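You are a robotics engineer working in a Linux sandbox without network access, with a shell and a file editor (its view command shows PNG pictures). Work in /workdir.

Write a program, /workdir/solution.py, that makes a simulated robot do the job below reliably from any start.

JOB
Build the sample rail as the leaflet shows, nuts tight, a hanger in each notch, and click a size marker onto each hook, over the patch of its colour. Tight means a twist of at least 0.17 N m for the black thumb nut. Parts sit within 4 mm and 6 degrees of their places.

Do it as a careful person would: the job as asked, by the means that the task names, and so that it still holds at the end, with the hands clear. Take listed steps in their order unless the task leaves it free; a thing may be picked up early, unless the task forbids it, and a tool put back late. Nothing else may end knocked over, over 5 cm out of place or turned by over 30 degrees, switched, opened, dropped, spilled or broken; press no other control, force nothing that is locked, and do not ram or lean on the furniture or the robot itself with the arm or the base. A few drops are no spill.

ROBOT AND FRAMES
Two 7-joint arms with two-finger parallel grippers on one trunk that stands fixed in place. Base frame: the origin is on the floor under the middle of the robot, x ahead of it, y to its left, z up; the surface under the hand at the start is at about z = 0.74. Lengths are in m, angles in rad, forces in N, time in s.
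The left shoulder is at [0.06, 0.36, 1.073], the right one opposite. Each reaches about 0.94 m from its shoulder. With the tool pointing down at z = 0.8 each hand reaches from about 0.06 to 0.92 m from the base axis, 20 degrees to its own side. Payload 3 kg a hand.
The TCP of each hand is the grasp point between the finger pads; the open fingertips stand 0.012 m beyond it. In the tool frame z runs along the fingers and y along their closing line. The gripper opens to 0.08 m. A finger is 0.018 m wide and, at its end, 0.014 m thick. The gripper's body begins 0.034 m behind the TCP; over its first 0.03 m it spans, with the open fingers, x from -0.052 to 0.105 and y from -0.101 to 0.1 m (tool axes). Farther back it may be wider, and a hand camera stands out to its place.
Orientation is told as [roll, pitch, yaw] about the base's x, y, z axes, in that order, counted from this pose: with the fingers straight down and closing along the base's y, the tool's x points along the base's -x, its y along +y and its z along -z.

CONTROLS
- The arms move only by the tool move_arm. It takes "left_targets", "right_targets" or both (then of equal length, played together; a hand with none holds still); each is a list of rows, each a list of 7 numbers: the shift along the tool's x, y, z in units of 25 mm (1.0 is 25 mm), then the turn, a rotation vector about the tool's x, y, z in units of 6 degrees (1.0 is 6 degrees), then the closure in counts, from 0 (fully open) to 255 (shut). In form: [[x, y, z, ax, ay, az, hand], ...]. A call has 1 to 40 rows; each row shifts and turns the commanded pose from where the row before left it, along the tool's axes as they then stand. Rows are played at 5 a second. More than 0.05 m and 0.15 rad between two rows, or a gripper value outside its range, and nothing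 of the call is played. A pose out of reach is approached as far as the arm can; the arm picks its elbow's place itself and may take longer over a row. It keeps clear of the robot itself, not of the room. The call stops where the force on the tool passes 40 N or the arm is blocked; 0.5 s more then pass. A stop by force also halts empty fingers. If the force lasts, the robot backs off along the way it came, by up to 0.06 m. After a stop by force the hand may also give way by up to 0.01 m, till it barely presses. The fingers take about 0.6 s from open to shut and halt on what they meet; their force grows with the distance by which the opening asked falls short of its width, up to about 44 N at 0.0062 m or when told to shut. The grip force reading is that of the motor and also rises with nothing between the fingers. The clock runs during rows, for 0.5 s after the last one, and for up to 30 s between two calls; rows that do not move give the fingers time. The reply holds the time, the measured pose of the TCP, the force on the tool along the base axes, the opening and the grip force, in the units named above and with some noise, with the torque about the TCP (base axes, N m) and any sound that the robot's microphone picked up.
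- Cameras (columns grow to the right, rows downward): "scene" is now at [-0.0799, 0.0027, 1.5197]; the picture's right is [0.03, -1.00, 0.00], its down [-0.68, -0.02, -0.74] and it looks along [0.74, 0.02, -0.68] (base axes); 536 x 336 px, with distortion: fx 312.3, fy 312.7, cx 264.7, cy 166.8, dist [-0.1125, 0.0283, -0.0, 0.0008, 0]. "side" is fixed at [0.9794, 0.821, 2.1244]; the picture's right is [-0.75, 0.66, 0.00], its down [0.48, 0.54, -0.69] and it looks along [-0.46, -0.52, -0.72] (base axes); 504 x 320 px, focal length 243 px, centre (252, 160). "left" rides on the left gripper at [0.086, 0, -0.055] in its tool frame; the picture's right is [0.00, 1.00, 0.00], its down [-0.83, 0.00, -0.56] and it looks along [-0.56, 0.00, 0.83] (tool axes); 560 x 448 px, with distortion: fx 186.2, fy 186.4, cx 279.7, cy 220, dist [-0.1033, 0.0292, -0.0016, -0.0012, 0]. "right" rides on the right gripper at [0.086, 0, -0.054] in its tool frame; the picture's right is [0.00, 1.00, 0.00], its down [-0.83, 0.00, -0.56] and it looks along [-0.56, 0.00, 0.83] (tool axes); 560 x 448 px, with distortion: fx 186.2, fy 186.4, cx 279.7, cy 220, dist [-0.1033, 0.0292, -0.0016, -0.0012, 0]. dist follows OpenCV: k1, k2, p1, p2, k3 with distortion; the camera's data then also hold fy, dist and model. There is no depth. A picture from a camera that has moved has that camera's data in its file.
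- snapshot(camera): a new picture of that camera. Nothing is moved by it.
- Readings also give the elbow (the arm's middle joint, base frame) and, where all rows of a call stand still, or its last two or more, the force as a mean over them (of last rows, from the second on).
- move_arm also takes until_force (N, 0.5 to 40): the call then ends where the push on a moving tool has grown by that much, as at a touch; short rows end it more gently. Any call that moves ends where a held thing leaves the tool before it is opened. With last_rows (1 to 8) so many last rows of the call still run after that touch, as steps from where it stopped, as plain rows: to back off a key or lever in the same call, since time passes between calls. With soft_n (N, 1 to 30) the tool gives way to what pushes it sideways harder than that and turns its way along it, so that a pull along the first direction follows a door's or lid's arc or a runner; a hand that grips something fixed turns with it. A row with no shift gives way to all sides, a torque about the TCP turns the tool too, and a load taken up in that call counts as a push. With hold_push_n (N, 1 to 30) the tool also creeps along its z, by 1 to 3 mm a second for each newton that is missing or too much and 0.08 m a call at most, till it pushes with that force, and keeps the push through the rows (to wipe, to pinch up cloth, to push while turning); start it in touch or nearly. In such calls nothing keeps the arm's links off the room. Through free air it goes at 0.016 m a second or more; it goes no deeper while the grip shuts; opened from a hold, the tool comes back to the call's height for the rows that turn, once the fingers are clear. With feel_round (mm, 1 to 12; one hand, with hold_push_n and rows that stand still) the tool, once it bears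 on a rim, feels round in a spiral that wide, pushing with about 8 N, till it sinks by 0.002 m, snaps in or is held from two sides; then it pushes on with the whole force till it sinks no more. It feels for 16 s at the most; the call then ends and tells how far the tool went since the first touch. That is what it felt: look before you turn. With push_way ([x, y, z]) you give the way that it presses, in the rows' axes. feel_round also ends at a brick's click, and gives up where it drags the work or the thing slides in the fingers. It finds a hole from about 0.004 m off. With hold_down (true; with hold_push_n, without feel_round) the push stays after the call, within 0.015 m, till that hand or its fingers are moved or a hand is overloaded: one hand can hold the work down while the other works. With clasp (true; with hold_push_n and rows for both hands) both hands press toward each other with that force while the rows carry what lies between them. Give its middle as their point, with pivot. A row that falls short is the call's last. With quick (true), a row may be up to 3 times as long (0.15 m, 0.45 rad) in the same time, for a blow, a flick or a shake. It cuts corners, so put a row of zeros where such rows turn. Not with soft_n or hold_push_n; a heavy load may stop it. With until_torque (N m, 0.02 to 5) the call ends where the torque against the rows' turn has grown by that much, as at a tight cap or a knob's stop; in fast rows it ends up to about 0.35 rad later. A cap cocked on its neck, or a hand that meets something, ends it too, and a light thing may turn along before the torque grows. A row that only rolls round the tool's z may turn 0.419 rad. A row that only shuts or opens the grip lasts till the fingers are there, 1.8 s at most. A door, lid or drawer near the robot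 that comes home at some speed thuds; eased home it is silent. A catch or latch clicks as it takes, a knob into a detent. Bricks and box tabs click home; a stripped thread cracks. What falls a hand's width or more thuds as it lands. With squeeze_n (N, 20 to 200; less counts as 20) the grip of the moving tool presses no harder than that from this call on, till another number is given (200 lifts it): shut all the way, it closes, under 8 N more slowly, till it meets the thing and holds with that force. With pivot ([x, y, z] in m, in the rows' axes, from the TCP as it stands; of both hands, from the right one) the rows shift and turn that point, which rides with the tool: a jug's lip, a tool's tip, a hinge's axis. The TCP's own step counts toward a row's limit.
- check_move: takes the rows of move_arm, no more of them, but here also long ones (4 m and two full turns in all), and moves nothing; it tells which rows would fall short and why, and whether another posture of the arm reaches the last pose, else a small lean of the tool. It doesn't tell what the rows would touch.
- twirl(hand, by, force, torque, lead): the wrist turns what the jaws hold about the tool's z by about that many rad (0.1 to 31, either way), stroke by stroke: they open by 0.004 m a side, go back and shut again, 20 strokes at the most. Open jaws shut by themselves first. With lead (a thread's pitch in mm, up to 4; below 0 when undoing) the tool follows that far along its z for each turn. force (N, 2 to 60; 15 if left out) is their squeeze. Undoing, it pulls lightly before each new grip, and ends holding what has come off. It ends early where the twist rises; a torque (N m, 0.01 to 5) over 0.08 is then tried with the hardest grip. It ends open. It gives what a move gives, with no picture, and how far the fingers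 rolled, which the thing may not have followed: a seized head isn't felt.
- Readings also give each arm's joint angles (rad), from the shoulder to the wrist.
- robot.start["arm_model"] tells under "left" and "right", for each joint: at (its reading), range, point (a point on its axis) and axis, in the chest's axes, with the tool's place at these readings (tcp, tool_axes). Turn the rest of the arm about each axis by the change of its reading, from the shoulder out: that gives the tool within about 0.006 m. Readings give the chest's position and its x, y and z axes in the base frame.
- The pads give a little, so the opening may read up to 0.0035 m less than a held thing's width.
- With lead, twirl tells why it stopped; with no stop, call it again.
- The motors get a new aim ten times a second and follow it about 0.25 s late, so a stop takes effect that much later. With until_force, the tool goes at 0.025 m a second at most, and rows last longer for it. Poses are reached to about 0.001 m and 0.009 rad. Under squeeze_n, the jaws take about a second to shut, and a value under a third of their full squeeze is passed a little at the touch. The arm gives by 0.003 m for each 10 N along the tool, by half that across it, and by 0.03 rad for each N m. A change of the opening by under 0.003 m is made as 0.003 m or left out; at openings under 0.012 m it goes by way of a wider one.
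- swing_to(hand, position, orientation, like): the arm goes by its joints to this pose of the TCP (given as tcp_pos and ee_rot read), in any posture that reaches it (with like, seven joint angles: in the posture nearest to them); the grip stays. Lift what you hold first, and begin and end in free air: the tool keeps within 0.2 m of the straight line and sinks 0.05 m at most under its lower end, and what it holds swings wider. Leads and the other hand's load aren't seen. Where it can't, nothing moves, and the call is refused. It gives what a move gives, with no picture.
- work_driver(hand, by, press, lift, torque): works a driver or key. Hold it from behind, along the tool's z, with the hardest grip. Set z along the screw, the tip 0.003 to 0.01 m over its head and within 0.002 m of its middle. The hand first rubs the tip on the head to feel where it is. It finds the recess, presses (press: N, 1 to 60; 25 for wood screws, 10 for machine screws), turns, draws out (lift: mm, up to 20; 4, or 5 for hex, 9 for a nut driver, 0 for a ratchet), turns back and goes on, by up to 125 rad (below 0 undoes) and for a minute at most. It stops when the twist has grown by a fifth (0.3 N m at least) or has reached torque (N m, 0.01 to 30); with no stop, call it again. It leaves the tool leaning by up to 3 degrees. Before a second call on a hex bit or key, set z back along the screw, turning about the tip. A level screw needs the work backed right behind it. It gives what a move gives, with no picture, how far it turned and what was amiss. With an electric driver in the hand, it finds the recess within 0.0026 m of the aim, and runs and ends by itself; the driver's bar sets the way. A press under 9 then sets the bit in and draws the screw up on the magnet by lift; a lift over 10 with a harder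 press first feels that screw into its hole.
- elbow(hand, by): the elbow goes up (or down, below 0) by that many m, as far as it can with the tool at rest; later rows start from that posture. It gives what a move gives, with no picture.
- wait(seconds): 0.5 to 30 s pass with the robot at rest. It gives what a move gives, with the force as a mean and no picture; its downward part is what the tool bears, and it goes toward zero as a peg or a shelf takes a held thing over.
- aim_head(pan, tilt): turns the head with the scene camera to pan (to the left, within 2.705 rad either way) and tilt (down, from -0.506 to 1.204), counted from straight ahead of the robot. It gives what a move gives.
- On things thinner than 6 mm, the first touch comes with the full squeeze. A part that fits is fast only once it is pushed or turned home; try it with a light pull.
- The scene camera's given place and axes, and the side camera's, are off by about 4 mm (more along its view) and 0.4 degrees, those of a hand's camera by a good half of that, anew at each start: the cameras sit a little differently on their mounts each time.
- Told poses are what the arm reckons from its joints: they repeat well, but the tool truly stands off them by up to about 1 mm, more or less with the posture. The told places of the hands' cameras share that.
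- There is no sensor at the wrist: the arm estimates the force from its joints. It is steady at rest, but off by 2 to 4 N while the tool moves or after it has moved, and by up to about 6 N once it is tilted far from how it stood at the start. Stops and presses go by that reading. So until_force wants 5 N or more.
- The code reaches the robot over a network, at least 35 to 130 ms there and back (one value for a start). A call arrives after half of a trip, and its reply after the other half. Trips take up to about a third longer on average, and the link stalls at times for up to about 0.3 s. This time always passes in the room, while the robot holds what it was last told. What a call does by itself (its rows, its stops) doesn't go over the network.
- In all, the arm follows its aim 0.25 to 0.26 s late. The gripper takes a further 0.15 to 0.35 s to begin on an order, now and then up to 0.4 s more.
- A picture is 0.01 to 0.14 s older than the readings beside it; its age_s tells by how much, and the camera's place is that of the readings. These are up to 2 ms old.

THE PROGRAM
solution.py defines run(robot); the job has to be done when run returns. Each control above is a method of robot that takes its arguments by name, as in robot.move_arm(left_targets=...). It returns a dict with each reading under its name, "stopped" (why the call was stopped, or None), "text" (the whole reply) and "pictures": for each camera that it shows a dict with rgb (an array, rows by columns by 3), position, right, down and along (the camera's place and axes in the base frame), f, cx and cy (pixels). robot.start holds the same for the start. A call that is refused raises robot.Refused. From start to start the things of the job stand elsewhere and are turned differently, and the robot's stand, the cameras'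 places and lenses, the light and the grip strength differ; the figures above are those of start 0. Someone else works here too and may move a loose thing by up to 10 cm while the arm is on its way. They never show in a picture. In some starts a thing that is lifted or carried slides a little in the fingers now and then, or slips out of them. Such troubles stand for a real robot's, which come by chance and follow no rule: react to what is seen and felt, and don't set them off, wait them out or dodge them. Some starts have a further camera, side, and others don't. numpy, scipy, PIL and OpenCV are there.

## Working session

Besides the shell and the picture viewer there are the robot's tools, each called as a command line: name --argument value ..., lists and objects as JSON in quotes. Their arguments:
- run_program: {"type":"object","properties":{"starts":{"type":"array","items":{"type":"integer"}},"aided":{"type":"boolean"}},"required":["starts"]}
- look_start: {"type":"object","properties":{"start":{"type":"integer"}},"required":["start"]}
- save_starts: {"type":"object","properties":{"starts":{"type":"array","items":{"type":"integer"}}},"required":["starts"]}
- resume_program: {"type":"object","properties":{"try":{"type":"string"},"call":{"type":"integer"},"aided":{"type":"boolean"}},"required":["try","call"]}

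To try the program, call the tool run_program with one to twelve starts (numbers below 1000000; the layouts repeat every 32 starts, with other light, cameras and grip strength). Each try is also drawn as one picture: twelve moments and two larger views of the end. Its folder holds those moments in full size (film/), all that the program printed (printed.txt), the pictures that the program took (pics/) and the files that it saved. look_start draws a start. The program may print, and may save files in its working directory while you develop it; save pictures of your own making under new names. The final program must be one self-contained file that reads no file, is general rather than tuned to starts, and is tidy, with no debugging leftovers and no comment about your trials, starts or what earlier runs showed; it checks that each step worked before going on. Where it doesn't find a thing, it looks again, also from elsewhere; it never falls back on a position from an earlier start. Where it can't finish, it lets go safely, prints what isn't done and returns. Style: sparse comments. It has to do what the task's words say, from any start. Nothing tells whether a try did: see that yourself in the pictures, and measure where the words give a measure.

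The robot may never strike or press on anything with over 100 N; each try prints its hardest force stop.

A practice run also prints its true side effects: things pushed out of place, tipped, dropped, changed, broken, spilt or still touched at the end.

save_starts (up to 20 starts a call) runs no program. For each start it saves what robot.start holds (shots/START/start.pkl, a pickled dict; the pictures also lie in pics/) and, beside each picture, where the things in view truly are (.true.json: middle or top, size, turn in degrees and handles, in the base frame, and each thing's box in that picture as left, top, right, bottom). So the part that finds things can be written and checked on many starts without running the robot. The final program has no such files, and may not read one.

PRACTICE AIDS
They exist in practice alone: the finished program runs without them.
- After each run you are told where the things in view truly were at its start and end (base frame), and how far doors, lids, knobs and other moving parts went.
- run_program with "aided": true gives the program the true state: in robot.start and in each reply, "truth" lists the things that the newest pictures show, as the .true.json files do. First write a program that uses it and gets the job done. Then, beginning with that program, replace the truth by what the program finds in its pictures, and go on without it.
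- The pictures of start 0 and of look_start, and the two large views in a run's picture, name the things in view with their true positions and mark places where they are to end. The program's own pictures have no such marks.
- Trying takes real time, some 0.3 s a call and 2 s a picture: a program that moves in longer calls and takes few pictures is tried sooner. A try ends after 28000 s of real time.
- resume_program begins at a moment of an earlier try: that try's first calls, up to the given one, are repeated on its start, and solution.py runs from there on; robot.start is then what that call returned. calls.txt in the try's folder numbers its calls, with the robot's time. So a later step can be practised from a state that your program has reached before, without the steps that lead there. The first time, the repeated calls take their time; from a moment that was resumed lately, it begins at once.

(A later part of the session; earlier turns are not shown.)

```bash
cd /workdir && cat src/70_job.py
```

```text
# ---------------------------------------------------------------- the job

SOCKETS = {1: -SOCKET_X, 2: SOCKET_X}
POST_SEAT, NUT_ENTRY, MARKER_SEAT, MARKER_ENTRY = 9 * MM, 6 * MM, 16 * MM, 7 * MM
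RAIL_HEIGHT = TABLE + POST_SEAT + POST_LENGTH
THREADED, TWIST = 24 * MM, 0.25
MARKER_FACES = [(Y, 16), (X, 28), (Z, 20)]
TRIES = 8


def spun(pose, count, cost=0.0):
    return [(cost, pose @ turn(Z, k * 2 * np.pi / count)) for k in range(count)]


def tilts(low, high, ease, best=0):
    return [(tilt, abs(abs(tilt) - best) / ease) for tilt in range(low, high + 1, 10)]


def turns_left(pose):
    """How many quarter turns it takes to stand a marker upright."""
    return 1 if np.abs(pose[2, :3]).argmax() < 2 else 0 if pose[2, 2] > 0 else 2


def bar_grips(thing, points, faces, depth, leans, up=None):
    """Grips across a bar; `points` pairs places (mm) with their costs, `faces` axes with the widths along them."""
    return [Grip(thing, np.multiply(point, MM), sign * axis, width * MM, depth * MM, tilt, cost + extra, up)
            for axis, width in faces if up is not None or abs(thing.pose[2, :3] @ axis) < 0.6
            for sign in (-1, 1) for point, cost in points for tilt, extra in leans]


class Job(Worker):
    """The steps of the leaflet. `done` holds the part of each finished step."""

    def __init__(self, robot):
        super().__init__(robot)
        self.done = {}

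    def to_do(self):
        notches = range(6)
        if ('rail',) in self.done:
            notches = sorted(notches, key=lambda k: self.notch(k)[1, 3])
        steps = [('foot',), *(('post', n) for n in SOCKETS), ('rail',), *((kind, n) for n in SOCKETS for kind in ('nut', 'tight nut')),
                 *(('hanger', k) for k in notches), *(('marker', k) for k in notches), ('review',)]
        return [step for step in steps if step not in self.done]

    def perform(self, step):
        work = {'foot': self.place_foot, 'post': self.set_post, 'rail': self.lay_rail, 'nut': self.set_nut,
                'tight nut': self.tighten, 'hanger': self.hang, 'marker': self.mark, 'review': self.review}[step[0]]
        self.done[step] = work(*step[1:])

    def build(self):
        """Works through the steps. After any trouble it clears the hands and surveys the table anew."""
        troubles, lost_track = collections.Counter(), True
        while self.to_do():
            step = self.to_do()[0]
            if step[0] == 'marker':
                step = min((s for s in self.to_do() if s[0] == 'marker'), key=lambda s: troubles[s] // 2)
            try:
                if lost_track:
                    self.recover()
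                    self.survey()
                self.perform(step)
                self.failed, lost_track = [], False
            except Trouble as trouble:
                print(*step, '-', trouble)
                self.failed.append(self.bound_for)
                troubles[step], lost_track = troubles[step] + 1, True
                if troubles[step] == TRIES:
                    return
                if isinstance(trouble, Missing) and trouble.thing.built:
                    trouble.thing.built = False
                    self.done = {s: part for s, part in self.done.items() if part is not trouble.thing}

    def fetch(self, name, seat):
        """The handiest loose part of that name, with the nearer arm."""
        def cost(thing):
            failures = sum(np.linalg.norm(f[:2, 3] - thing.centre[:2]) < 0.03 for f in self.failed)
            return np.linalg.norm(thing.centre - seat[:3, 3]) + 0.3 * (thing.stands + failures)

        if not self.scene.loose(name):
            raise Trouble(f'no {name} is to be seen')
        thing = min(self.scene.loose(name), key=cost)
        return thing, self.body.nearer_arm(thing.centre)

    def accept(self, arm, thing, seat, within=4 * MM):
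        """Counts a part as built if it is seen in its seat, at a glance or from two sides."""
        thing.built, place = True, apply(seat, thing.shape.middle)
        for sides in ((), (35, -35)):
            thing.pose = seat
            views = [self.look_at(arm, seat[:3, 3] if thing.shape is HANGER else place, turned) for turned in sides] or [arm.look()]
            if self.scene.refine(thing, views, 2) > 0.33 and np.abs(thing.centre - place).max() < within:
                return thing
        raise Missing(thing)

    def found_seated(self, name, shape, seat):
        """A part that is missing from the table may sit in its seat already."""
        if self.scene.lacks(name):
            thing = Thing(name, shape, seat)
            self.scene.things.append(thing)
            try:
                return self.accept(self.body.nearer_arm(thing.centre), thing, seat)
            except Missing:
                self.scene.things.remove(thing)
        return None

    def deliver(self, arm, goal, seat, entry):
        thing = arm.held
        self.travel(arm, shift(z=entry + 20 * MM) @ goal @ inv(arm.hold))
        self.check_hold(arm)
        self.insert(arm, goal, entry)
        self.release(arm, 60 * MM)
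        return self.accept(arm, thing, seat)

    def place_foot(self):
        foot = self.scene.the('foot')
        floorplan = Floorplan(self.scene, self.body.arms)
        for _ in range(25):
            moves, _ = floorplan.plan(foot.pose)
            if not moves:
                return foot
            self.walk(foot, *moves[0])
        raise Trouble('the foot does not come into place')

    def walk(self, foot, end, drive, angle):
        """Lifts one end of the foot a little by its socket and moves it."""
        socket, others = np.array([end * SOCKET_X, 0, SOCKET_TOP]), self.scene.others(foot)
        grips = bar_grips(foot, [(socket / MM, 0)], [(X, 27), (Y, 27)], 23, [(t, abs(t) / 30) for t in (0, -15, 15, -28, 28)])
        for share in (1, 0.6, 0.3):
            way, options = foot_way(foot.pose, end, share * drive, share * angle), []
            for arm, grip in itertools.product(self.body.arms, grips):
                tools = [pose @ inv(foot.pose) @ grip.pose for pose in (*way[::4], way[-1])]
                if np.abs(np.diff([arm.lean_and_spin(tool)[1] for tool in tools])).max() < 1:
                    cost = grip.cost + self.awkwardness(arm, tools).max()
                    if cost < np.inf:
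                        options.append((cost + self.tightness(tools, 0.045, others), arm, grip))
            cost, arm, grip = min(options, key=lambda option: option[0], default=(np.inf, None, None))
            if cost < np.inf:
                break
        else:
            raise Trouble('no grip on the foot will do')
        grip.opening = 0.045
        self.grasp(arm, grip)
        way, hand = foot_way(foot.pose, end, share * drive, share * angle), inv(foot.pose) @ arm.aim
        half, lifted = (shift(-end * HEEL) @ turn(Y, -end * tilt * DEG) @ shift(end * HEEL) @ hand for tilt in (1.4, 2.8))
        stopped = arm.play([way[0] @ half, way[0] @ lifted, *(pose @ lifted for pose in way)])
        arm.move(arm.aim @ inv(lifted) @ hand, step=4 * MM)
        arm.hold = inv(arm.pose) @ flat(*(arm.pose @ arm.hold)[:2, 3], TABLE, heading((arm.pose @ arm.hold)[:3, 0]))
        self.release(arm)
        view = self.look_at(arm, apply(foot.pose, socket / 3), 0, 0.12)
        if stopped or self.scene.refine(foot, [view], 3) < 0.3:
            raise Trouble('the foot did not follow')

    def set_post(self, number):
        foot = self.scene.the('foot')
        socket = apply(foot.pose, (SOCKETS[number], 0, SOCKET_TOP))
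        self.inspect(self.body.nearer_arm(socket), foot, socket)
        seat = foot.pose @ shift(SOCKETS[number], 0, POST_SEAT)
        if seated := self.found_seated('post', POST, seat):
            return seated
        post, arm = self.fetch('post', seat)
        views = self.inspect(arm, post, apply(post.pose, Z * 0.11), 0.08)
        grips = bar_grips(post, [(Z * 146, 0), (Z * 120, 1), (Z * 95, 2)], [(X, 18), (Y, 18)], 8, tilts(-30, 30, 15, 10))
        return self.deliver(*self.pick(post, grips, lambda grip: spun(seat, 4), views), seat, SOCKET_TOP - POST_SEAT)

    def stud(self, number):
        """The tip of a post's stud, measured anew."""
        post, tip = self.done['post', number], Z * (POST_LENGTH + STUD_LENGTH)
        self.inspect(self.body.nearer_arm(post.centre), post, apply(post.pose, tip), 45 * MM)
        return apply(post.pose, tip)

    def lay_rail(self):
        first, second = map(self.stud, SOCKETS)
        seat = flat(*(first + second)[:2] / 2, RAIL_HEIGHT, heading(second - first))
        if seated := self.found_seated('rail', RAIL, seat):
            return seated
        rail, arm = self.fetch('rail', seat)
        views = self.inspect(arm, rail, back=0.1)
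        leans = tilts(-30, 30, 20)
        grips = bar_grips(rail, [((x, 0, 7), abs(x) / 30) for x in (0, -20, 20, -40, 40)], [(Y, 8.4)], 4, leans, Z)
        sideways = bar_grips(rail, [((x, 0, 9), abs(x) / 60) for x in (0, -40, 40, -80, 80)], [(Z, 18), (Y, 8.4)], 4, leans)
        arm, goal = self.pick(rail, grips + sideways * int(abs(rail.pose[2, 1]) > 0.7), lambda grip: spun(seat, 2), views, aids=sideways)
        return self.deliver(arm, goal, seat, STUD_LENGTH)

    def set_nut(self, number):
        seat = flat(*self.stud(number)[:2], RAIL_HEIGHT + STUD_LENGTH + NUT_HEIGHT / 2 - NUT_ENTRY, 0)
        if seated := self.found_seated('nut', NUT, shift(z=-NUT_ENTRY / 2) @ seat):
            return seated
        nut, arm = self.fetch('nut', seat)
        views = self.inspect(arm, nut)
        axes = [rot(Z * angle * DEG) @ X for angle in range(0, 360, 15)]
        grips = [Grip(nut, np.zeros(3), axis, 24 * MM, depth * MM, tilt, cost + abs(tilt) / 25 + 30 * (nut.pose[2, :3] @ axis) ** 2)
                 for axis in axes if abs(nut.pose[2, :3] @ axis) < 0.4 for tilt in (0, -15, 15, -30, 30, -42, 42)
                 for depth, cost in ((4.5, 0), (1.5, 2), (-1, 4))]
        return self.deliver(*self.pick(nut, grips, lambda grip: spun(seat, 12) + spun(seat @ turn(X, np.pi), 12), views), seat, NUT_ENTRY)

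    def tighten(self, number):
        nut = self.done['nut', number]
        arm = self.body.nearer_arm(nut.centre)
        self.inspect(arm, nut, back=45 * MM)
        seat = flat(*nut.centre[:2], RAIL_HEIGHT + EYE_HEIGHT + NUT_HEIGHT / 2, 0)
        height = np.clip(nut.centre[2] - seat[2, 3], 0, NUT_ENTRY) + 9 * MM
        tool = tool_pose(seat[:3, 3] + Z * height, heading(nut.centre - arm.chain.shoulder))
        arm.open(0.036)
        self.travel(arm, shift(z=30 * MM) @ tool)
        self.move(arm, tool, step=5 * MM, until_force=TOUCH)
        arm.settle(tool)
        for _ in range(6):
            stopped = self.body.call('twirl', hand=arm.side, by=31, force=15, torque=TWIST, lead=1.0)['stopped']
            arm.aim = arm.pose
            if stopped:
                break
        self.move(arm, shift(z=HOVER) @ arm.aim, step=20 * MM)
        if 'rose to the torque' not in str(stopped):
            raise Trouble(f'the nut is not tight: {stopped}')
        return self.accept(arm, nut, seat, 2.5 * MM)

    def notch(self, number):
        """A hanger's pose in a notch; its hook opens away from the patches."""
        return self.done['rail',].pose @ shift(NOTCHES[number], 0, NOTCH_FLOOR) @ turn(Z, 90 * DEG)

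    def hang(self, number):
        """Threads a hanger under the rail at a free notch that the arm reaches, and slides it along to its own."""
        rail = self.done['rail',]
        rail_views = self.inspect(self.body.nearer_arm(rail.centre), rail, back=0.08)
        seat = self.notch(number)
        if seated := self.found_seated('hanger', HANGER, seat):
            return seated
        hanger, arm = self.fetch('hanger', seat)
        views = () if hanger.stands else self.inspect(arm, hanger, back=0.1)
        entries = [(0.1 * abs(k - number), self.notch(k) @ shift(-85 * MM, 0, THREADED) @ turn(Y, 30 * DEG)) for k in range(6)
                   if not any(('hanger', j) in self.done for j in range(min(k, number), max(k, number) + 1))]
        before = seat @ shift(-35 * MM, 0, THREADED)
        grips = bar_grips(hanger, [((0, 0, 0), 0)], [(Y, 7)], 2, tilts(-20, 20, 15), Z)
        aids = bar_grips(hanger, [((x, 0, -112.5), abs(x) / 100) for x in (0, -40, 40, -70, 70)], [(Z, 7)], 2.5, tilts(-40, 40, 20))
        arm, entry = self.pick(hanger, grips, lambda grip: entries, views, [shift(z=8 * MM) @ seat, before], aids)
        self.travel(arm, entry @ inv(arm.hold), 0)
        way_in = [entry, entry @ turn(Y, -30 * DEG) @ shift(50 * MM), before]
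        try:
            self.move(arm, *(pose @ inv(arm.hold) for pose in way_in), step=25 * MM, rest=2)
            self.scene.refine(rail, [*rail_views, self.check_hold(arm)])
            self.hook_on(arm, self.notch(number))
        except Trouble:
            if arm.gap > 1 * MM:
                arm.move(*(pose @ inv(arm.hold) for pose in (seat @ shift(-6 * MM, 0, THREADED), *way_in[::-1])), step=15 * MM)
            raise
        self.release(arm)
        return self.accept(arm, hanger, seat, 6 * MM)

    def hook_on(self, arm, seat):
        self.bring(arm, seat @ shift(-25 * MM, 0, THREADED))
        way = [seat @ shift(x * MM, 0, z) @ inv(arm.hold) for x, z in ((-6, THREADED), (0, 15 * MM), (0, 8 * MM))]
        if arm.move(*way, step=4 * MM, until_force=8):
            if distance(arm.pose, way[-1]) > 7 * MM or arm.gap < 1 * MM:
                raise Trouble('the hanger does not go into its notch')
            arm.move(shift(z=1 * MM) @ arm.pose)

    def free_spots(self, arm, marker):
        """Places on the table or the board where a leaning hand can set a marker down and take it again."""
        room, others, spots = Shape([drum(30, 2, 30)], step=6), self.scene.others(marker), []
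        low, high = self.scene.the('board').centre[1] - 0.1, self.scene.the('rack').centre[1]
        for place in Grid((self.scene.front + 0.06, low), (0.85, high), 0.025).at(TABLE).reshape(-1, 3):
            levels = self.scene.support(place + box((-22, 22), (-22, 22), (0,)) * MM)
            place[2] += levels.max()
            if 0.45 < arm.range_to(place) < 0.76 and not np.ptp(levels) and clearance([(room, frame(place))], others) > 1 * MM:
                spots.append(place)
        tools = [tool_pose(place + Z * 15 * MM, heading(place - arm.chain.shoulder), pitch * DEG) for place in spots for pitch in (-30, 0, 40)]
        costs = self.awkwardness(arm, tools) + [self.tightness([tool], 0.04, others) for tool in tools] if tools else []
        costs = np.minimum(costs, 4).reshape(-1, 3) @ (2, 2, 1) + [2 * np.linalg.norm(place - marker.centre) for place in spots]
        return [spots[k] for k in np.argsort(costs)[:15:3]]

    def turnings(self, grip, spots, most_left):
        """Poses to let a marker go in, so that at most so many quarter turns are left to stand it up, with their costs."""
        hold, attitudes = grip.hold(grip.pose), []
        for tilt in range(-30, 51, 5):
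            tool = tool_pose((0, 0, 0), 0, tilt * DEG)
            topple = np.arccos(np.abs((tool @ hold)[2, :3]).max().clip(0, 1)) / DEG
            if topple < 26 and turns_left(tool @ hold) <= most_left:
                lowest = bounds([(MARKER, tool @ hold), *gripper(tool, grip.opening)[:2]])[:, 0, 2]
                fall = (lowest[0] - lowest.min()) / (3 * MM)
                attitudes.append(((topple / 15) ** 2 + (tilt / 50) ** 2 + fall ** 2, shift(z=1 * MM - lowest.min()) @ tool @ hold))
        yaw = heading(grip.pose[:3, 1]) - 90 * DEG
        return [(cost + 0.1 * rank + 0.3 * spin ** 2, flat(*spot, yaw + spin) @ attitude)
                for cost, attitude in sorted(attitudes, key=lambda a: a[0])[:2]
                for rank, spot in enumerate(spots) for spin in np.arange(-180, 180, 30) * DEG]

    def turn_up(self, arm, marker, views):
        """Gives a marker a quarter turn toward upright, or else moves it to where the next step can be done."""
        def grips(depths=(6.5, 2.5)):
            return [grip for depth in depths for grip in bar_grips(marker, [((0, 0, 2), 3 - depth / 2.2)], MARKER_FACES, depth,
                                                                   [(t, (t / 45) ** 2) for t in range(-30, 51, 10)])]

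        def upward(grip):
            return self.turnings(grip, spots, left - 1)

        spots, left = self.free_spots(arm, marker), turns_left(marker.pose)
        if any(self.choose(hand, grips(), upward)[1] for hand in self.body.arms):
            return self.set_down(*self.pick(marker, grips(), upward, views))
        lying, places = marker.pose, []
        up = max([*lying[:3, :3].T, *-lying[:3, :3].T], key=lambda axis: axis[2])
        for spot, yaw in itertools.product(spots, range(0, 360, 45)):
            marker.pose = flat(*spot[:2], 0, yaw * DEG) @ resting(MARKER, frame(axes=aligning(up, Z) @ lying[:3, :3]), spot[2] - TABLE)
            cost = self.choose(arm, grips([6.5]), upward)[0] if left else 0
            if cost < np.inf:
                places.append((cost, marker.pose))
            if yaw == 315 and len(places) > 3:
                break
        marker.pose = lying
        return self.set_down(*self.pick(marker, grips(), lambda grip: places, views))

    def mark(self, number):
        hanger, colour = self.done['hanger', number], self.scene.patches[number]

        def seat():
            return flat(*apply(hanger.pose, Z * MARKER_SEAT), heading(hanger.pose[:3, 0]))

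        def goals(grip):
            return spun(seat(), 2, grip.width / 0.012)

        if seated := self.found_seated(colour, MARKER, seat()):
            self.tap(self.body.nearer_arm(seated.centre), seated)
            return seated
        for _ in range(6):
            marker, arm = self.fetch(colour, seat())
            views = self.inspect(arm, marker)
            grips = bar_grips(marker, [((0, 0, 0), 0)], MARKER_FACES[:2], 6.5, tilts(-40, 40, 20))
            grips = [g for g in grips if g.hold(g.pose)[2, 2] < -np.cos(22 * DEG)]
            if any(self.choose(hand, grips, goals)[1] for hand in self.body.arms):
                break
            self.turn_up(arm, marker, views)
        else:
            raise Trouble('the marker does not come to stand upright')
        hook_views = self.inspect(arm, hanger, hanger.pose[:3, 3], 45 * MM)
        arm, goal = self.pick(marker, grips, goals, views)
        self.travel(arm, shift(z=35 * MM) @ goal @ inv(arm.hold))
        flip = inv(seat()) @ goal
        self.scene.refine(hanger, [*hook_views, self.check_hold(arm)])
        self.body.heard = ''
        goal = self.insert(arm, seat() @ flip, MARKER_ENTRY)
        self.press(arm, goal @ inv(arm.hold), 19)
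        self.release(arm, 30 * MM)
        arm.open()
        self.accept(arm, marker, seat())
        if 'snap' not in self.body.heard:
            self.tap(arm, marker)
        if 'snap' not in self.body.heard:
            raise Missing(marker)
        return marker

    def tap(self, arm, marker):
        """Presses a marker home with the shut fingertips."""
        top = marker.centre + Z * (MARKER.half[2] + 12 * MM)
        tools = [tool_pose(top, heading(marker.pose[:3, 0]) + yaw * DEG, pitch * DEG) for yaw in range(0, 360, 90) for pitch in (0, -10, 10)]
        tool = tools[np.argmin(self.awkwardness(arm, tools) + [0, 1, 1] * 4)]
        arm.open(0)
        self.travel(arm, shift(z=20 * MM) @ tool)
        self.body.heard = ''
        self.press(arm, tool, 31)
        self.move(arm, shift(z=30 * MM) @ arm.aim, step=20 * MM)
        arm.open()

    def press(self, arm, tool, force):
        """Presses down at about this tool pose till a snap is heard or the force is reached, then eases off."""
        if 'snap' not in self.body.heard:
            arm.move(shift(z=-1 * MM) @ tool, step=2.5 * MM, until_force=8)
        for _ in range(14):
            missing = force - arm.reading('ft_force')[2]
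            if 'snap' in self.body.heard or missing < 1:
                break
            if arm.move(shift(z=-np.clip(missing / 2.5, 1, 2.5) * MM) @ arm.aim, rest=1):
                break
        arm.move(arm.pose, step=5 * MM)

    def review(self):
        """Looks whether all hangers and markers still sit as they should."""
        rail = self.done['rail',]
        arm = self.body.nearer_arm(rail.centre)
        self.inspect(arm, rail, back=0.08)
        for number in range(6):
            hanger = self.accept(arm, self.done['hanger', number], self.notch(number), 6 * MM)
            self.accept(arm, self.done['marker', number], hanger.pose @ shift(z=MARKER_SEAT), 3 * MM)


def run(robot):
    job = Job(robot)
    job.build()
    for _ in range(3):
        try:
            job.recover()
            break
        except Trouble as trouble:
            print('Clearing the hands -', trouble)
    if job.to_do():
        print('Not done:', ', '.join(' '.join(map(str, step)) for step in job.to_do()))
```

```bash
cd /workdir && cat dev/helpers.py dev/dry.py dev/ed.py dev/replay.py dev/sur.py tests/all.py dev/smoke.py dev/dryall.sh
```

```text
import pickle,glob,time,traceback,os
TRUTHS=open('truths.pkl','wb'); LOG=open('log.txt','w',buffering=1); J=[None]; CALLS=[0]; PICS=[0]; G=globals()
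def log(*a): print(f'{J[0].body.readings["time"]:.0f}#{CALLS[0]}p{PICS[0]}',*a,file=LOG)
def fmt(T): return '%s %s'%(np.round(T[:3,3]*1e3,1).tolist(),np.round(Rotation.from_matrix(T[:3,:3]).as_euler('xyz',degrees=True),1).tolist())
def ftool(a,T):
    l,s=a.lean_and_spin(T); return f'{a.side[0]}{np.round(T[:3,3]*1e3).astype(int).tolist()} lean{np.round(l[:2]/DEG).astype(int).tolist()} spin{s/DEG:.0f}'
KEY=dict(rail='notched',hanger='small')
def cmp(t,pose=None):
    pose=t.pose if pose is None else pose; c=apply(pose,t.shape.middle)
    me=f'y{heading(pose[:3,0])/DEG:.1f} t{np.arccos(np.clip(pose[2,2],-1,1))/DEG:.1f}'
    T=[q for q in J[0].body.readings.get('truth',[]) if KEY.get(t.name,t.name) in q['name']]
    if not T: return f'{t.name} {np.round(c*1e3,1).tolist()} {me}'
    q=min(T,key=lambda q:np.linalg.norm(c-q['centre']))
    return f"{t.name} {np.round(c*1e3).astype(int).tolist()} err{np.round((c-q['centre'])*1e3,1).tolist()} {me} /y{q['yaw']:.0f} t{q['tilt']}"
def wrapm(cls,name):
    def deco(f):
        old=getattr(cls,name); setattr(cls,name,lambda self,*a,**k:f(old,self,*a,**k))
    return deco
@wrapm(Body,'call')
def _(old,self,name,**k):
    r=old(self,name,**k); CALLS[0]+=1; PICS[0]+=name=='snapshot'
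    if name=='snapshot' and 'truth' in r: pickle.dump((CALLS[0],PICS[0],k['camera'],r['truth']),TRUTHS); TRUTHS.flush()
    if name=='elbow': log('  elbow',k,r['stopped'])
    if name=='swing_to': log('  swing',k['hand'],r[k['hand']+'_joint angles'])
    odd=[l[:170] for l in r['text'].split('\n') if l.startswith(('heard','stopped')) or 'out of reach' in l]
    if name=='twirl': log('  twirl',r['fingers rolled'],r['strokes'],r['stopped'],odd,np.round(r[k['hand']+'_tcp_pos'],4))
    elif k.get('feel_round'): log(name,[l for l in r['text'].split('\n') if not l.startswith(('chest','head','left_j','right_j','left_e','right_e'))],r['stopped'])
    elif odd: log('  ',odd,[r[h+'_ft_force'] for h in('left','right') if h+'_targets' in k])
    return r
DEPTH=[0]
for nm in('refit','refine'):
    @wrapm(Scene,nm)
    def _(old,self,t,v,*a,nm=nm):
        DEPTH[0]+=1
        try: s=old(self,t,v,*a)
        finally: DEPTH[0]-=1
        if not DEPTH[0]: log(' ',nm,len(v),f's{s:.2f}',f'c{t.certainty:.1f}'*(t.name in COLOURS),cmp(t))
        return s
@wrapm(Scene,'update')
def _(old,self,*a):
    old(self,*a); log('survey',round(self.front,3),*[f'{t.name[:4]}{np.round(t.centre*1e3).astype(int).tolist()}' for t in self.things if not t.built and t.name!='clutter'])
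@wrapm(Worker,'check_hold')
def _(old,self,arm):
    h=arm.hold; v=old(self,arm); d=arm.hold@inv(h); m=arm.held.shape.middle
    log('  hold',np.round(GAIN,2),f'gap{arm.gap*1e3:.1f} d{np.round((apply(arm.hold,arm.grip.point)-apply(h,arm.grip.point))*1e3,1).tolist()}{np.round(rotvec(d)/DEG,1).tolist()}',cmp(arm.held,v.tool@arm.hold),'| before',cmp(arm.held,v.tool@h).split('err')[-1].split(' y')[0]); return v
@wrapm(Worker,'pick')
def _(old,self,t,*a,**k):
    t0=time.process_time(); arm,goal=old(self,t,*a,**k); g=arm.grip; log('  picked',g.axis.round(1),(g.point*1e3).round(),f'tilt{g.tilt/DEG:.0f}','->',ftool(arm,goal@inv(arm.hold)),f'cpu{time.process_time()-t0:.1f}'); return arm,goal
@wrapm(Worker,'hold_out')
def _(old,self,t,*a):
    t0=time.process_time(); log('  handover',t.name,fmt(t.pose)); h=old(self,t,*a); log('  held out',ftool(h,h.pose),fmt(t.pose),f'cpu{time.process_time()-t0:.1f}'); return h
@wrapm(Worker,'route')
def _(old,self,arm,goal):
    t0=time.process_time(); w=old(self,arm,goal)
    if arm.held: log('  carry',f'top{max(p[2,3] for p in w)*1e3:.0f} cpu{time.process_time()-t0:.1f}')
    return w
@wrapm(Worker,'grasp')
def _(old,self,arm,*a):
    old(self,arm,*a); log('  grasp',f'gap{arm.gap*1e3:.1f}',arm.reading('gripper_force'),ftool(arm,arm.pose))
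@wrapm(Worker,'insert')
def _(old,self,arm,goal,e):
    r=old(self,arm,goal,e); log('  insert',np.round((r-goal)[:2,3]*1e3,1),np.round((arm.pose@arm.hold-goal)[:3,3]*1e3,1),arm.reading('ft_force'),arm.reading('wrist_torque')); return r
@wrapm(Job,'press')
def _(old,self,arm,tool,f):
    old(self,arm,tool,f); log('  press',f,np.round((arm.pose-tool)[:3,3]*1e3,1),arm.reading('ft_force'),self.body.heard)
@wrapm(Floorplan,'plan')
def _(old,self,p):
    m,f=old(self,p); log(' plan',round(f,1),[(int(e),round(d*1e3),round(a/DEG)) for e,d,a in m]); return m,f
class Pk(pickle.Pickler):
    def persistent_id(s,o):
        if o is J[0].body.robot: return 'robot'
        if isinstance(o,(Shape,type)): return next((k for k,v in G.items() if v is o),None)
@wrapm(Job,'perform')
def _(old,self,step):
    if not WANT(step) or step==('review',) and any(v is None for v in self.done.values()): self.done[step]=None; return
    self.body.call('wait',seconds=0.5); self.body.readings.pop('pictures',None)
    with open(f'state_{self.body.readings["time"]:.1f}.pkl','wb') as f: Pk(f).dump((self,CALLS[0]))
    log('==',*step,f'cpu{time.process_time():.0f}',[round(float(a.reading('joint angles')[2]),1) for a in self.body.arms])
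    BEFORE(self,step); old(self,step)
def BEFORE(job,step): pass
def skip(step):
    job=J[0]; log('!! SKIP',*step); TROUBLES.append(f'SKIP {step}')
    if step[0] in('foot','post','rail'): raise Fatal()
    job.done[step]=None
    if step[0]=='nut': job.done['tight nut',step[1]]=None
    if step[0]=='hanger': job.done['marker',step[1]]=None
class Fatal(Exception): pass
FAILS=collections.Counter()
def print(*a,_p=print,**k):
    if not k and len(a)>2 and isinstance(a[-1],Trouble):
        log('!!',*a); TROUBLES.append(' '.join(map(str,a)).replace('the ','').replace('arm was stopped: stopped in ','')[:60]); lost(a)
    else: _p(*a,**k)
TROUBLES=[]
def lost(a):
    b=J[0].body; arm=next((x for x in b.arms if x.held),None)
    if arm and ('left the tool' in str(a[-1]) or arm.gap<1e-3):
        b.call('wait',seconds=1.5); b.snapshot('scene'); n=KEY.get(arm.held.name,arm.held.name)
        log('  DROP',arm.held.name,'from',fmt(arm.held.pose),'at',fmt(arm.pose@arm.hold),'truth',[(np.round(np.array(q['centre'])*1e3).astype(int).tolist(),q['yaw'],q['tilt']) for q in b.readings.get('truth',[]) if n in q['name'] and (n!='small' or q['tilt']>12)])
    FAILS[a[:-2]]+=2 if 'to be seen' in str(a[-1]) or 'no grip' in str(a[-1]) else 1
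    if FAILS[a[:-2]]>=GIVE_UP[0]: skip(a[:-2])
GIVE_UP=[5]
def judge(job):
    T={}
    def gather():
        for q in job.body.readings.get('truth',[]): T[q['name'],*np.round(np.array(q['centre'])/0.004).tolist()]=q
    job.body.snapshot('scene'); gather()
    for a in job.body.arms: a.look(); gather()
    T=list(T.values())
    if not T: return
    pickle.dump(T,open('end_truth.pkl','wb'))
    get=lambda n:[q for q in T if n in q['name']]
    r=(get('notched') or get('foot'))[0]; f=get('foot')[0]
    yaw=f['yaw']*DEG; back=inv(flat(*f['centre'][:2],0,yaw)); loc=lambda q:apply(back,q['centre'])*1e3
    bad=[]; worst=dict(pos=0,ang=0)
    def chk(name,cands,want,ang,zt=4):
        if not cands: bad.append(name+' unseen'); return
        q=min(cands,key=lambda q:np.linalg.norm(loc(q)-want)); e=loc(q)-want
        a=abs(wrap(q['yaw']-f['yaw']-ang[0],ang[1])) if ang else 0; t=min(q['tilt'],180-q['tilt']) if 'nut' in name else q['tilt']
        log('  judge',name,e.round(1),round(a),t)
        if np.linalg.norm(e)>4 or abs(e[2])>zt or a>5 or t>5: bad.append(f'{name}{e.round(0).tolist()}a{a:.0f}t{t}')
        else: worst['pos']=max(worst['pos'],round(np.linalg.norm(e),1)); worst['ang']=max(worst['ang'],round(a),t)
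    for x in(-148,148): chk('post',get('post'),(x,0,842),(0,90)); chk('nut',get('nut'),(x,0,929),None,0.9)
    chk('rail',get('notched'),(0,0,918),(0,180))
    for k,c in enumerate(COLOURS):
        chk(f'hanger{k}',get('small'),(NOTCHES[k]*1e3,0,872),(90,360)); chk(c,get(c),(NOTCHES[k]*1e3,0,940),(90,180))
    print('JUDGE',bad[:4] or 'OK',worst,TROUBLES[:6])
def resumed(robot):
    for f in glob.glob(f'/workdir/runs/*/state_{robot.start["time"]:.1f}.pkl'):
        u=pickle.Unpickler(open(f,'rb')); u.persistent_load=lambda k:robot if k=='robot' else G[k]; job,n=u.load()
        if all(np.allclose(job.body.readings[k],robot.start[k],atol=6e-4) for k in('left_tcp_pos','right_tcp_pos')): CALLS[0]=n; return job
def WANT(step): return True
def run(robot):
    J[0]=job=resumed(robot) or Job(robot)
    try:
        if job.scene.things: job.survey=lambda:job.__dict__.pop('survey')
        try: job.build()
        except Fatal: pass
        if job.to_do(): print('Not done:',job.to_do()[:1])
        job.recover(); log('end',f'cpu{time.process_time():.0f}'); judge(job)
    except Exception: log(traceback.format_exc()); print(traceback.format_exc()[-600:])
"""dry.py START...: the whole job with perfect vision and plain kinematics"""
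import sys,types,copy,warnings; warnings.simplefilter("ignore"); sys.path.insert(0,'/workdir/dev')
from sv import *
from tr import truth
import sv
def named(T,n): return [t for t in T if n in t['name']]
class Robot:
    class Refused(Exception): pass
    def __init__(s,i):
        s.start=pickle.load(open(f'/workdir/shots/{i}/start.pkl','rb')); s.r={k:v for k,v in s.start.items() if k!='pictures'}; s.r.update(text='heard: snap',stopped=None); s.block={}; s.chain={}
    def put(s,h,p,M):
        s.r[h+'_tcp_pos']=list(p); s.r[h+'_ee_rot']=Rotation.from_matrix(M@TOOL_DOWN).as_euler('xyz').tolist()
        c=s.chain[h]; room,q,_=c.solve([frame(p,M)]); s.r[h+'_joint angles']=q[0]; s.r[h+'_elbow']=c.forward(q)[1][0,3]
        if room[0]<-0.1: LOG.append(f'unreach {h} {np.round(p,3)} {room[0]:.2f}')
    def move_arm(s,**k):
        for h in('left','right'):
            if h+'_targets' not in k: continue
            p=np.array(s.r[h+'_tcp_pos']); M=Rotation.from_euler('xyz',s.r[h+'_ee_rot']).as_matrix()@TOOL_DOWN
            for row in k[h+'_targets']:
                assert np.linalg.norm(row[:3])<=2.0 and np.linalg.norm(row[3:6])*6*DEG<=0.15,row
                p=p+M@np.array(row[:3])*.025; M=M@rot(np.radians(row[3:6])*6); s.r['time']+=.2
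                s.r[h+'_finger_gap']=max(.08*(1-row[6]/255),s.block.get(h,0))
            s.put(h,p,M)
        s.r['time']+=.6; return dict(s.r)
    def swing_to(s,hand,position,orientation,like): s.put(hand,position,TOOL_DOWN); return dict(s.r)
    def elbow(s,**k): return dict(s.r)
    def twirl(s,**k): return dict(s.r,stopped='rose to the torque')
    def snapshot(s,camera): return dict(s.r,pictures={camera:s.start['pictures'][camera]})
LOG=[]; G=sv.__dict__; REALFIT=fit
G['fit']=lambda shape,start,*a,**k:(start,0.8)
G['camera_mount']=lambda *a:np.eye(4)
Arm.look=lambda s:types.SimpleNamespace(tool=s.pose,blocks=[])
def settle(S,t):
    axes=np.r_[t.pose[:3,:3].T,-t.pose[:3,:3].T]; up=axes[axes[:,2].argmax()]; p=turned_about(t.centre,aligning(up,Z),t.pose)
    t.pose=shift(z=TABLE+S.support(t.centre)-bounds([(t.shape,p)])[0,0,2])@p
def refit(S,t,v,*a):
    return 0.8
Scene.refit=Scene.refine=refit; Scene.update=lambda *a:None
def wrapm(cls,name):
    def deco(f):
        old=getattr(cls,name); setattr(cls,name,lambda self,*a,**k:f(old,self,*a,**k))
    return deco
@wrapm(Worker,'grasp')
def _(old,s,arm,g,*a):
    s.body.robot.block[arm.side]=g.width; old(s,arm,g,*a); N[g.thing.name if g.thing.shape is not MARKER else 'marker']+=1
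@wrapm(Worker,'release')
def _(old,s,arm,*a):
    s.body.robot.block[arm.side]=0; t=arm.held; old(s,arm,*a)
    if t.shape is MARKER and t.centre[2]<.78: settle(s.scene,t)
def ftool(a,T):
    l,s=a.lean_and_spin(T); return f'{a.side[0]}{np.round(T[:3,3]*1e3).astype(int).tolist()} lean{np.round(l[:2]/DEG).astype(int).tolist()} spin{s/DEG:.0f}'
@wrapm(Worker,'pick')
def _(old,s,t,*a,**k):
    t0=time.process_time(); arm,goal=old(s,t,*a,**k); g=arm.grip
    if V[0]: print('  picked',t.name,g.axis.round(1),f'tilt{g.tilt/DEG:.0f}',ftool(arm,arm.pose),'->',ftool(arm,goal@inv(arm.hold)),f'cpu{time.process_time()-t0:.1f}')
    return arm,goal
@wrapm(Worker,'hold_out')
def _(old,s,t,*a):
    h=old(s,t,*a); N['handover']+=1
    if V[0]: print('  held out',ftool(h,h.pose),show(t.pose))
    return h
@wrapm(Worker,'route')
def _(old,s,arm,goal):
    t0=time.process_time(); w=old(s,arm,goal)
    if arm.held:
        TOP.append((arm.held.shape is MARKER and goal[2,3]<.85,max(p[2,3] for p in w),time.process_time()-t0))
        if V[0]: print(f'  carry top{TOP[-1][1]*1e3:.0f} cpu{TOP[-1][2]:.1f}')
    return w
N=collections.Counter(); V=[0]; TOP=[]
FRONT={}
def make(i):
    T=truth(i); rb=Robot(i); job=Job(rb); rb.chain={a.side:a.chain for a in job.body.arms}; S=job.scene; A=lambda n,sh,p:S.things.append(Thing(n,sh,p)); rng=np.random.default_rng(i)
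    t=named(T,'foot')[0]; A('foot',FOOT,flat(*t['centre'][:2],TABLE,t['yaw']*DEG))
    t=max(named(T,'post'),key=lambda t:t['centre'][1]); B=flat(*t['centre'][:2],TABLE,wrap(t['yaw']+90,180)*DEG)@shift(.041,-.030); A('board',BOARD,B)
    for k in(0,1): A('post',POST,B@shift(-.041,.030-.0475*k,-TABLE)@resting(POST,LYING,RIB_TOP))
    H=named(T,'small'); y=np.median([h['yaw'] for h in H])*DEG; c=min(H,key=lambda h:h['centre'][1])['centre']; A('rack',RACK,flat(*c[:2],TABLE,y)@shift(0,2.5*HANGER_PITCH))
    for p in S.slots: A('hanger',HANGER,p)
    t=named(T,'notched')[0]; A('rail',RAIL,flat(*t['centre'][:2],0,t['yaw']*DEG)@resting(RAIL,turn(X,t['tilt']*DEG),RIB_TOP if t['centre'][2]>.76 else BOARD_TOP))
    def lean(t,sh,p):
        c=[turned_about(p[:3,3],rot(a*(t['tilt']%90 if t['tilt']%90<45 else 90-t['tilt']%90)*DEG),p) for a in (B[:3,:3]@rot(Z*k*np.pi/4)@X for k in range(8))]
        return max(c,key=lambda q:clearance([(sh,shift(z=.03)@q)],[(BOARD,shift(z=.03)@B)]))
    for t in named(T,'nut'): A('nut',NUT,lean(t,NUT,flat(*t['centre'],0)))
    for c in COLOURS:
        for t in named(T,c)[:1]: A(c,MARKER,lean(t,MARKER,flat(*t['centre'],t['yaw']*DEG)@turn(X,np.round(t['tilt']/90)*np.pi/2)))
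    G['fit']=REALFIT; S.find_front([View(rb.start['pictures'][k]) for k in('left','right','scene')]); G['fit']=lambda shape,start,*a,**k:(start,0.8)
    A('leaflet',LEAFLET,shift(S.front+.403,.03,TABLE)@turn(Y,29*DEG)); A('clutter',CLUTTER,shift(S.front+.403,.03,TABLE)); S.patches=list(COLOURS)
    for n in PARTS:
        while S.lacks(n):
            p=B@flat(rng.uniform(-.15,.15),rng.uniform(-.09,-.03),0,rng.uniform(0,7))@shift(z=-TABLE)@resting(*((NUT,np.eye(4)) if n=='nut' else (MARKER,ON_SIDE)),BOARD_TOP)
            if clearance([(MARKER,shift(z=.02)@p)],[(t.shape,shift(z=.02)@t.pose) for t in S.things if t.name!='board'])>.012: A(n,NUT if n=='nut' else MARKER,p)
    return job
@wrapm(Worker,'look_at')
def _(old,s,arm,point,turned,back=.055):
    try: return old(s,arm,point,turned,back)
    except Trouble:
        if V[0]:
            p=frame(point,rot(Z*heading(point-arm.chain.shoulder)))@tool_pose(Z*back,turned*DEG); room,q,f=arm.chain.solve([p])
            print('  look',ftool(arm,p),room,q,s.awkwardness(arm,[p]),clearance(arm.pieces(p),s.obstacles(arm)),clearance([(FOREARM,f[0])],s.obstacles(arm)))
        raise
TRIES=G['TRIES']=3
@wrapm(Job,'perform')
def _(old,s,step):
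    if V[0]: print('==',*step)
    old(s,step)
if __name__=='__main__':
    V[0]='v' in sys.argv
    for i in [int(a) for a in sys.argv[1:] if a!='v']:
        N.clear(); TOP.clear(); LOG.clear(); t0=time.process_time(); job=make(i); job.build(); F=job.scene.the('foot').pose
        low=[t[1] for t in TOP if t[0]]
        print(i,'left',job.to_do()[:1],'n',N['foot'],sum(N.values())-N['foot'],'foot',np.round(F[:2,3],2),round(heading(F[:3,0])/DEG),'top',round(max(low,default=0),2),f't{job.body.readings["time"]:.0f} cpu{time.process_time()-t0:.0f}',LOG[:1],flush=True)
        if not job.to_do(): pickle.dump({'things':[(t.name,t.pose,t.built) for t in job.scene.things]},open(f'/workdir/tmp/dry{i}.pkl','wb'))
def why(s,thing,grips,goals,also=()):
    S=s.scene; print(' why',thing.name,show(thing.pose),len(grips)); C=collections.Counter()
    for arm in s.body.arms:
        aw=s.awkwardness(arm,[g.pose for g in grips]) if grips else []
        for g,a in zip(grips,aw):
            if a==np.inf: C[arm.side,'pick reach']+=1; continue
            c=[(clearance(gripper(g.pose,g.opening),[(t.shape,t.pose)]),t.name) for t in S.things if t is not thing]; c=min(c)
            if c[0]<-.0005: C[arm.side,'pick hits','table' if clearance(gripper(g.pose,g.opening),[(NUT,shift(z=3))])<=c[0] else c[1]]+=1; C['best']=max(C.get('best',-99),round(c[0]*1e3,1)); continue
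            T=[p@inv(g.hold(g.pose)) for _,p in goals(g)]
            if not T: C[arm.side,'no goals']+=1; continue
            w=s.awkwardness(arm,T)
            C[arm.side,'goal reach' if w.min()==np.inf else 'goal tight' if min(s.tightness([t],g.opening,S.others(thing)) for t,x in zip(T,w) if x<np.inf)==np.inf else 'other']+=1
    print('  ',dict(C))
def explain():
    @wrapm(Worker,'pick')
    def _(old,s,t,grips,goals,views=(),also=(),aids=()):
        try: return old(s,t,grips,goals,views,also,aids)
        except Trouble as e:
            if 'no grip' in str(e): why(s,t,grips,goals,also)
            raise
    @wrapm(Worker,'route')
    def _(old,s,arm,goal):
        try: return old(s,arm,goal)
        except Trouble:
            print(' route',arm.held and arm.held.name,ftool(arm,arm.aim),'->',ftool(arm,goal)); O=s.obstacles(arm)
            for h in(0.95,1.04,1.13):
                up,over=s.raised(arm,arm.aim,h),s.raised(arm,goal,h)
                for nm,a,b in(('up',arm.aim,up),('across',up,over),('down',over,goal)):
                    P=arm.way(a,b,.015,.1); r,q,f=arm.chain.solve(P)
                    print('   ',h,nm,f'room{r.min():.2f} jump{np.abs(np.diff(q,axis=0)).max(initial=0):.1f} tool{min(clearance(arm.pieces(p),O) for p in P)*1e3:.0f} fore{min(clearance([(FOREARM,x)],O) for x in f)*1e3:.0f}',end=';')
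                print()
            raise
def sub(f,a,b,n=1):
    f='/workdir/'+(f if '/' in f else {'g':'src/10_geometry.py','v':'src/20_views.py','f':'src/25_finding.py','a':'src/30_arms.py','s':'src/40_scene.py','h':'src/50_handling.py','p':'src/60_foot.py','j':'src/70_job.py','d':'dev/helpers.py'}[f])
    s=open(f).read(); assert s.count(a)>=1,(f,a); open(f,'w').write(s.replace(a,b) if n==0 else s.replace(a,b,n))
def between(f,a,z,b):
    """replaces from the start of a up to (not including) z"""
    g='/workdir/'+(f if '/' in f else {'g':'src/10_geometry.py','v':'src/20_views.py','f':'src/25_finding.py','a':'src/30_arms.py','s':'src/40_scene.py','h':'src/50_handling.py','p':'src/60_foot.py','j':'src/70_job.py','d':'dev/helpers.py'}[f])
    s=open(g).read(); i=s.index(a); k=s.index(z,i+len(a)) if z else len(s); open(g,'w').write(s[:i]+b+s[k:])
"""replay.py RUN TIME [N]: the next N steps of a saved state, with the dry robot"""
from dry import *
class U(pickle.Unpickler):
    def persistent_load(s,k): return None if k=='robot' else G[k]
def revive(run,t):
    f=min(glob.glob(f'/workdir/runs/{run}/state_*.pkl'),key=lambda f:abs(float(f.split('_')[-1][:-4])-t)); old=U(open(f,'rb')).load()[0]
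    rb=Robot(0); job=Job(rb); job.scene,job.done,job.failed=old.scene,old.done,old.failed; rb.r.update({k:v for k,v in old.body.readings.items() if k not in('text','stopped')}); job.body.readings.update(rb.r)
    for a,b in zip(job.body.arms,old.body.arms): a.chain,a.aim=b.chain,b.aim
    for t in job.scene.things: t.__dict__={**Thing(t.name,t.shape,t.pose).__dict__,**t.__dict__}
    rb.chain={a.side:a.chain for a in job.body.arms}; return job
if __name__=='__main__':
    V[0]=1; explain(); job=revive(sys.argv[1],float(sys.argv[2]))
    for k in range(int(sys.argv[3]) if sys.argv[3:] else 1):
        try: job.perform(job.to_do()[0])
        except Trouble as e: print('!!',e); break
"""the surveys of a run: (log line, views, overview, truth, job before)"""
from ev import *
def surveys(run):
    P=pics(run); T=truths(run); L=open(f'/workdir/runs/{run}/log.txt').read().splitlines(); views=[]; last=-9
    for l in L:
        m=re.match(r'(\d+)#\d+p(\d+) survey',l)
        if not m: continue
        t,p=int(m[1]),int(m[2]); fs=[f for f in glob.glob(f'/workdir/runs/{run}/state_*.pkl') if float(f.split('_')[-1][:-4])<t]
        job=state(run,max(float(f.split('_')[-1][:-4]) for f in fs)) if fs else state(run,0)
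        n=next(k for k in range(1,20) if p-k==0 or 'scene' in P[p-k] or k>NV[p-last<=NV[1]+1])-1
        second=p-last==NV[1]+1; n=NV[second]; idx=(idx if second else [])+list(range(p-n,p)); last=p
        truth={}
        for k in idx+[p]:
            for q in T.get(k,(0,[]))[1]: truth[q['name'],*q['centre']]=q
        yield t,l,job,idx,p,list(truth.values())
NV=[4,5]
def views_of(job,run,idx): P=pics(run); return [view(job,run,P[k]) for k in idx]

"""runs solution.py against a kinematic dummy (pictures never change): catches plain Python errors"""
import pickle,runpy,os,json,numpy as np,sys
from scipy.spatial.transform import Rotation as R
os.makedirs('/workdir/tmp/smoke',exist_ok=True); os.chdir('/workdir/tmp/smoke')
D=np.diag([-1.,1,-1])
class Robot:
    class Refused(Exception): pass
    def __init__(s):
        s.start=pickle.load(open('/workdir/shots/0/start.pkl','rb')); s.r={k:v for k,v in s.start.items() if k!='pictures'}; s.r.update(text='',stopped=None); s.n=0
        s.r['truth']=json.load(open('/workdir/shots/0/pics/000_scene.true.json'))['things']
    def rep(s,**k):
        s.n+=1; s.r['time']+=1
        if s.n>int(sys.argv[1] if sys.argv[1:] else 60): raise s.Refused('enough')
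        return dict(s.r,**k)
    def move_arm(s,**k):
        for h in('left','right'):
            for row in k.get(h+'_targets',[]):
                M=R.from_euler('xyz',s.r[h+'_ee_rot']).as_matrix()@D
                s.r[h+'_tcp_pos']=(np.array(s.r[h+'_tcp_pos'])+M@np.array(row[:3])*.025).tolist()
                s.r[h+'_ee_rot']=R.from_matrix(M@R.from_rotvec(np.radians(row[3:6])*6).as_matrix()@D).as_euler('xyz').tolist()
                s.r[h+'_finger_gap']=.08*(1-row[6]/255)
        return s.rep()
    def snapshot(s,camera): return s.rep(pictures={camera:s.start['pictures'][camera]})
    def wait(s,seconds): return s.rep()
runpy.run_path('/workdir/solution.py')['run'](Robot())
if os.path.exists('log.txt'): print(''.join(l[:160]+'\n'*(len(l)>160) for l in open('log.txt').readlines()[-8:]))
#!/bin/bash
# dryall.sh STARTS: two at a time
cd /workdir; printf '%s\n' "$@" | OMP_NUM_THREADS=1 OPENBLAS_NUM_THREADS=1 xargs -P2 -n4 python dev/dry.py 2>&1 | uniq | cut -c1-170
```

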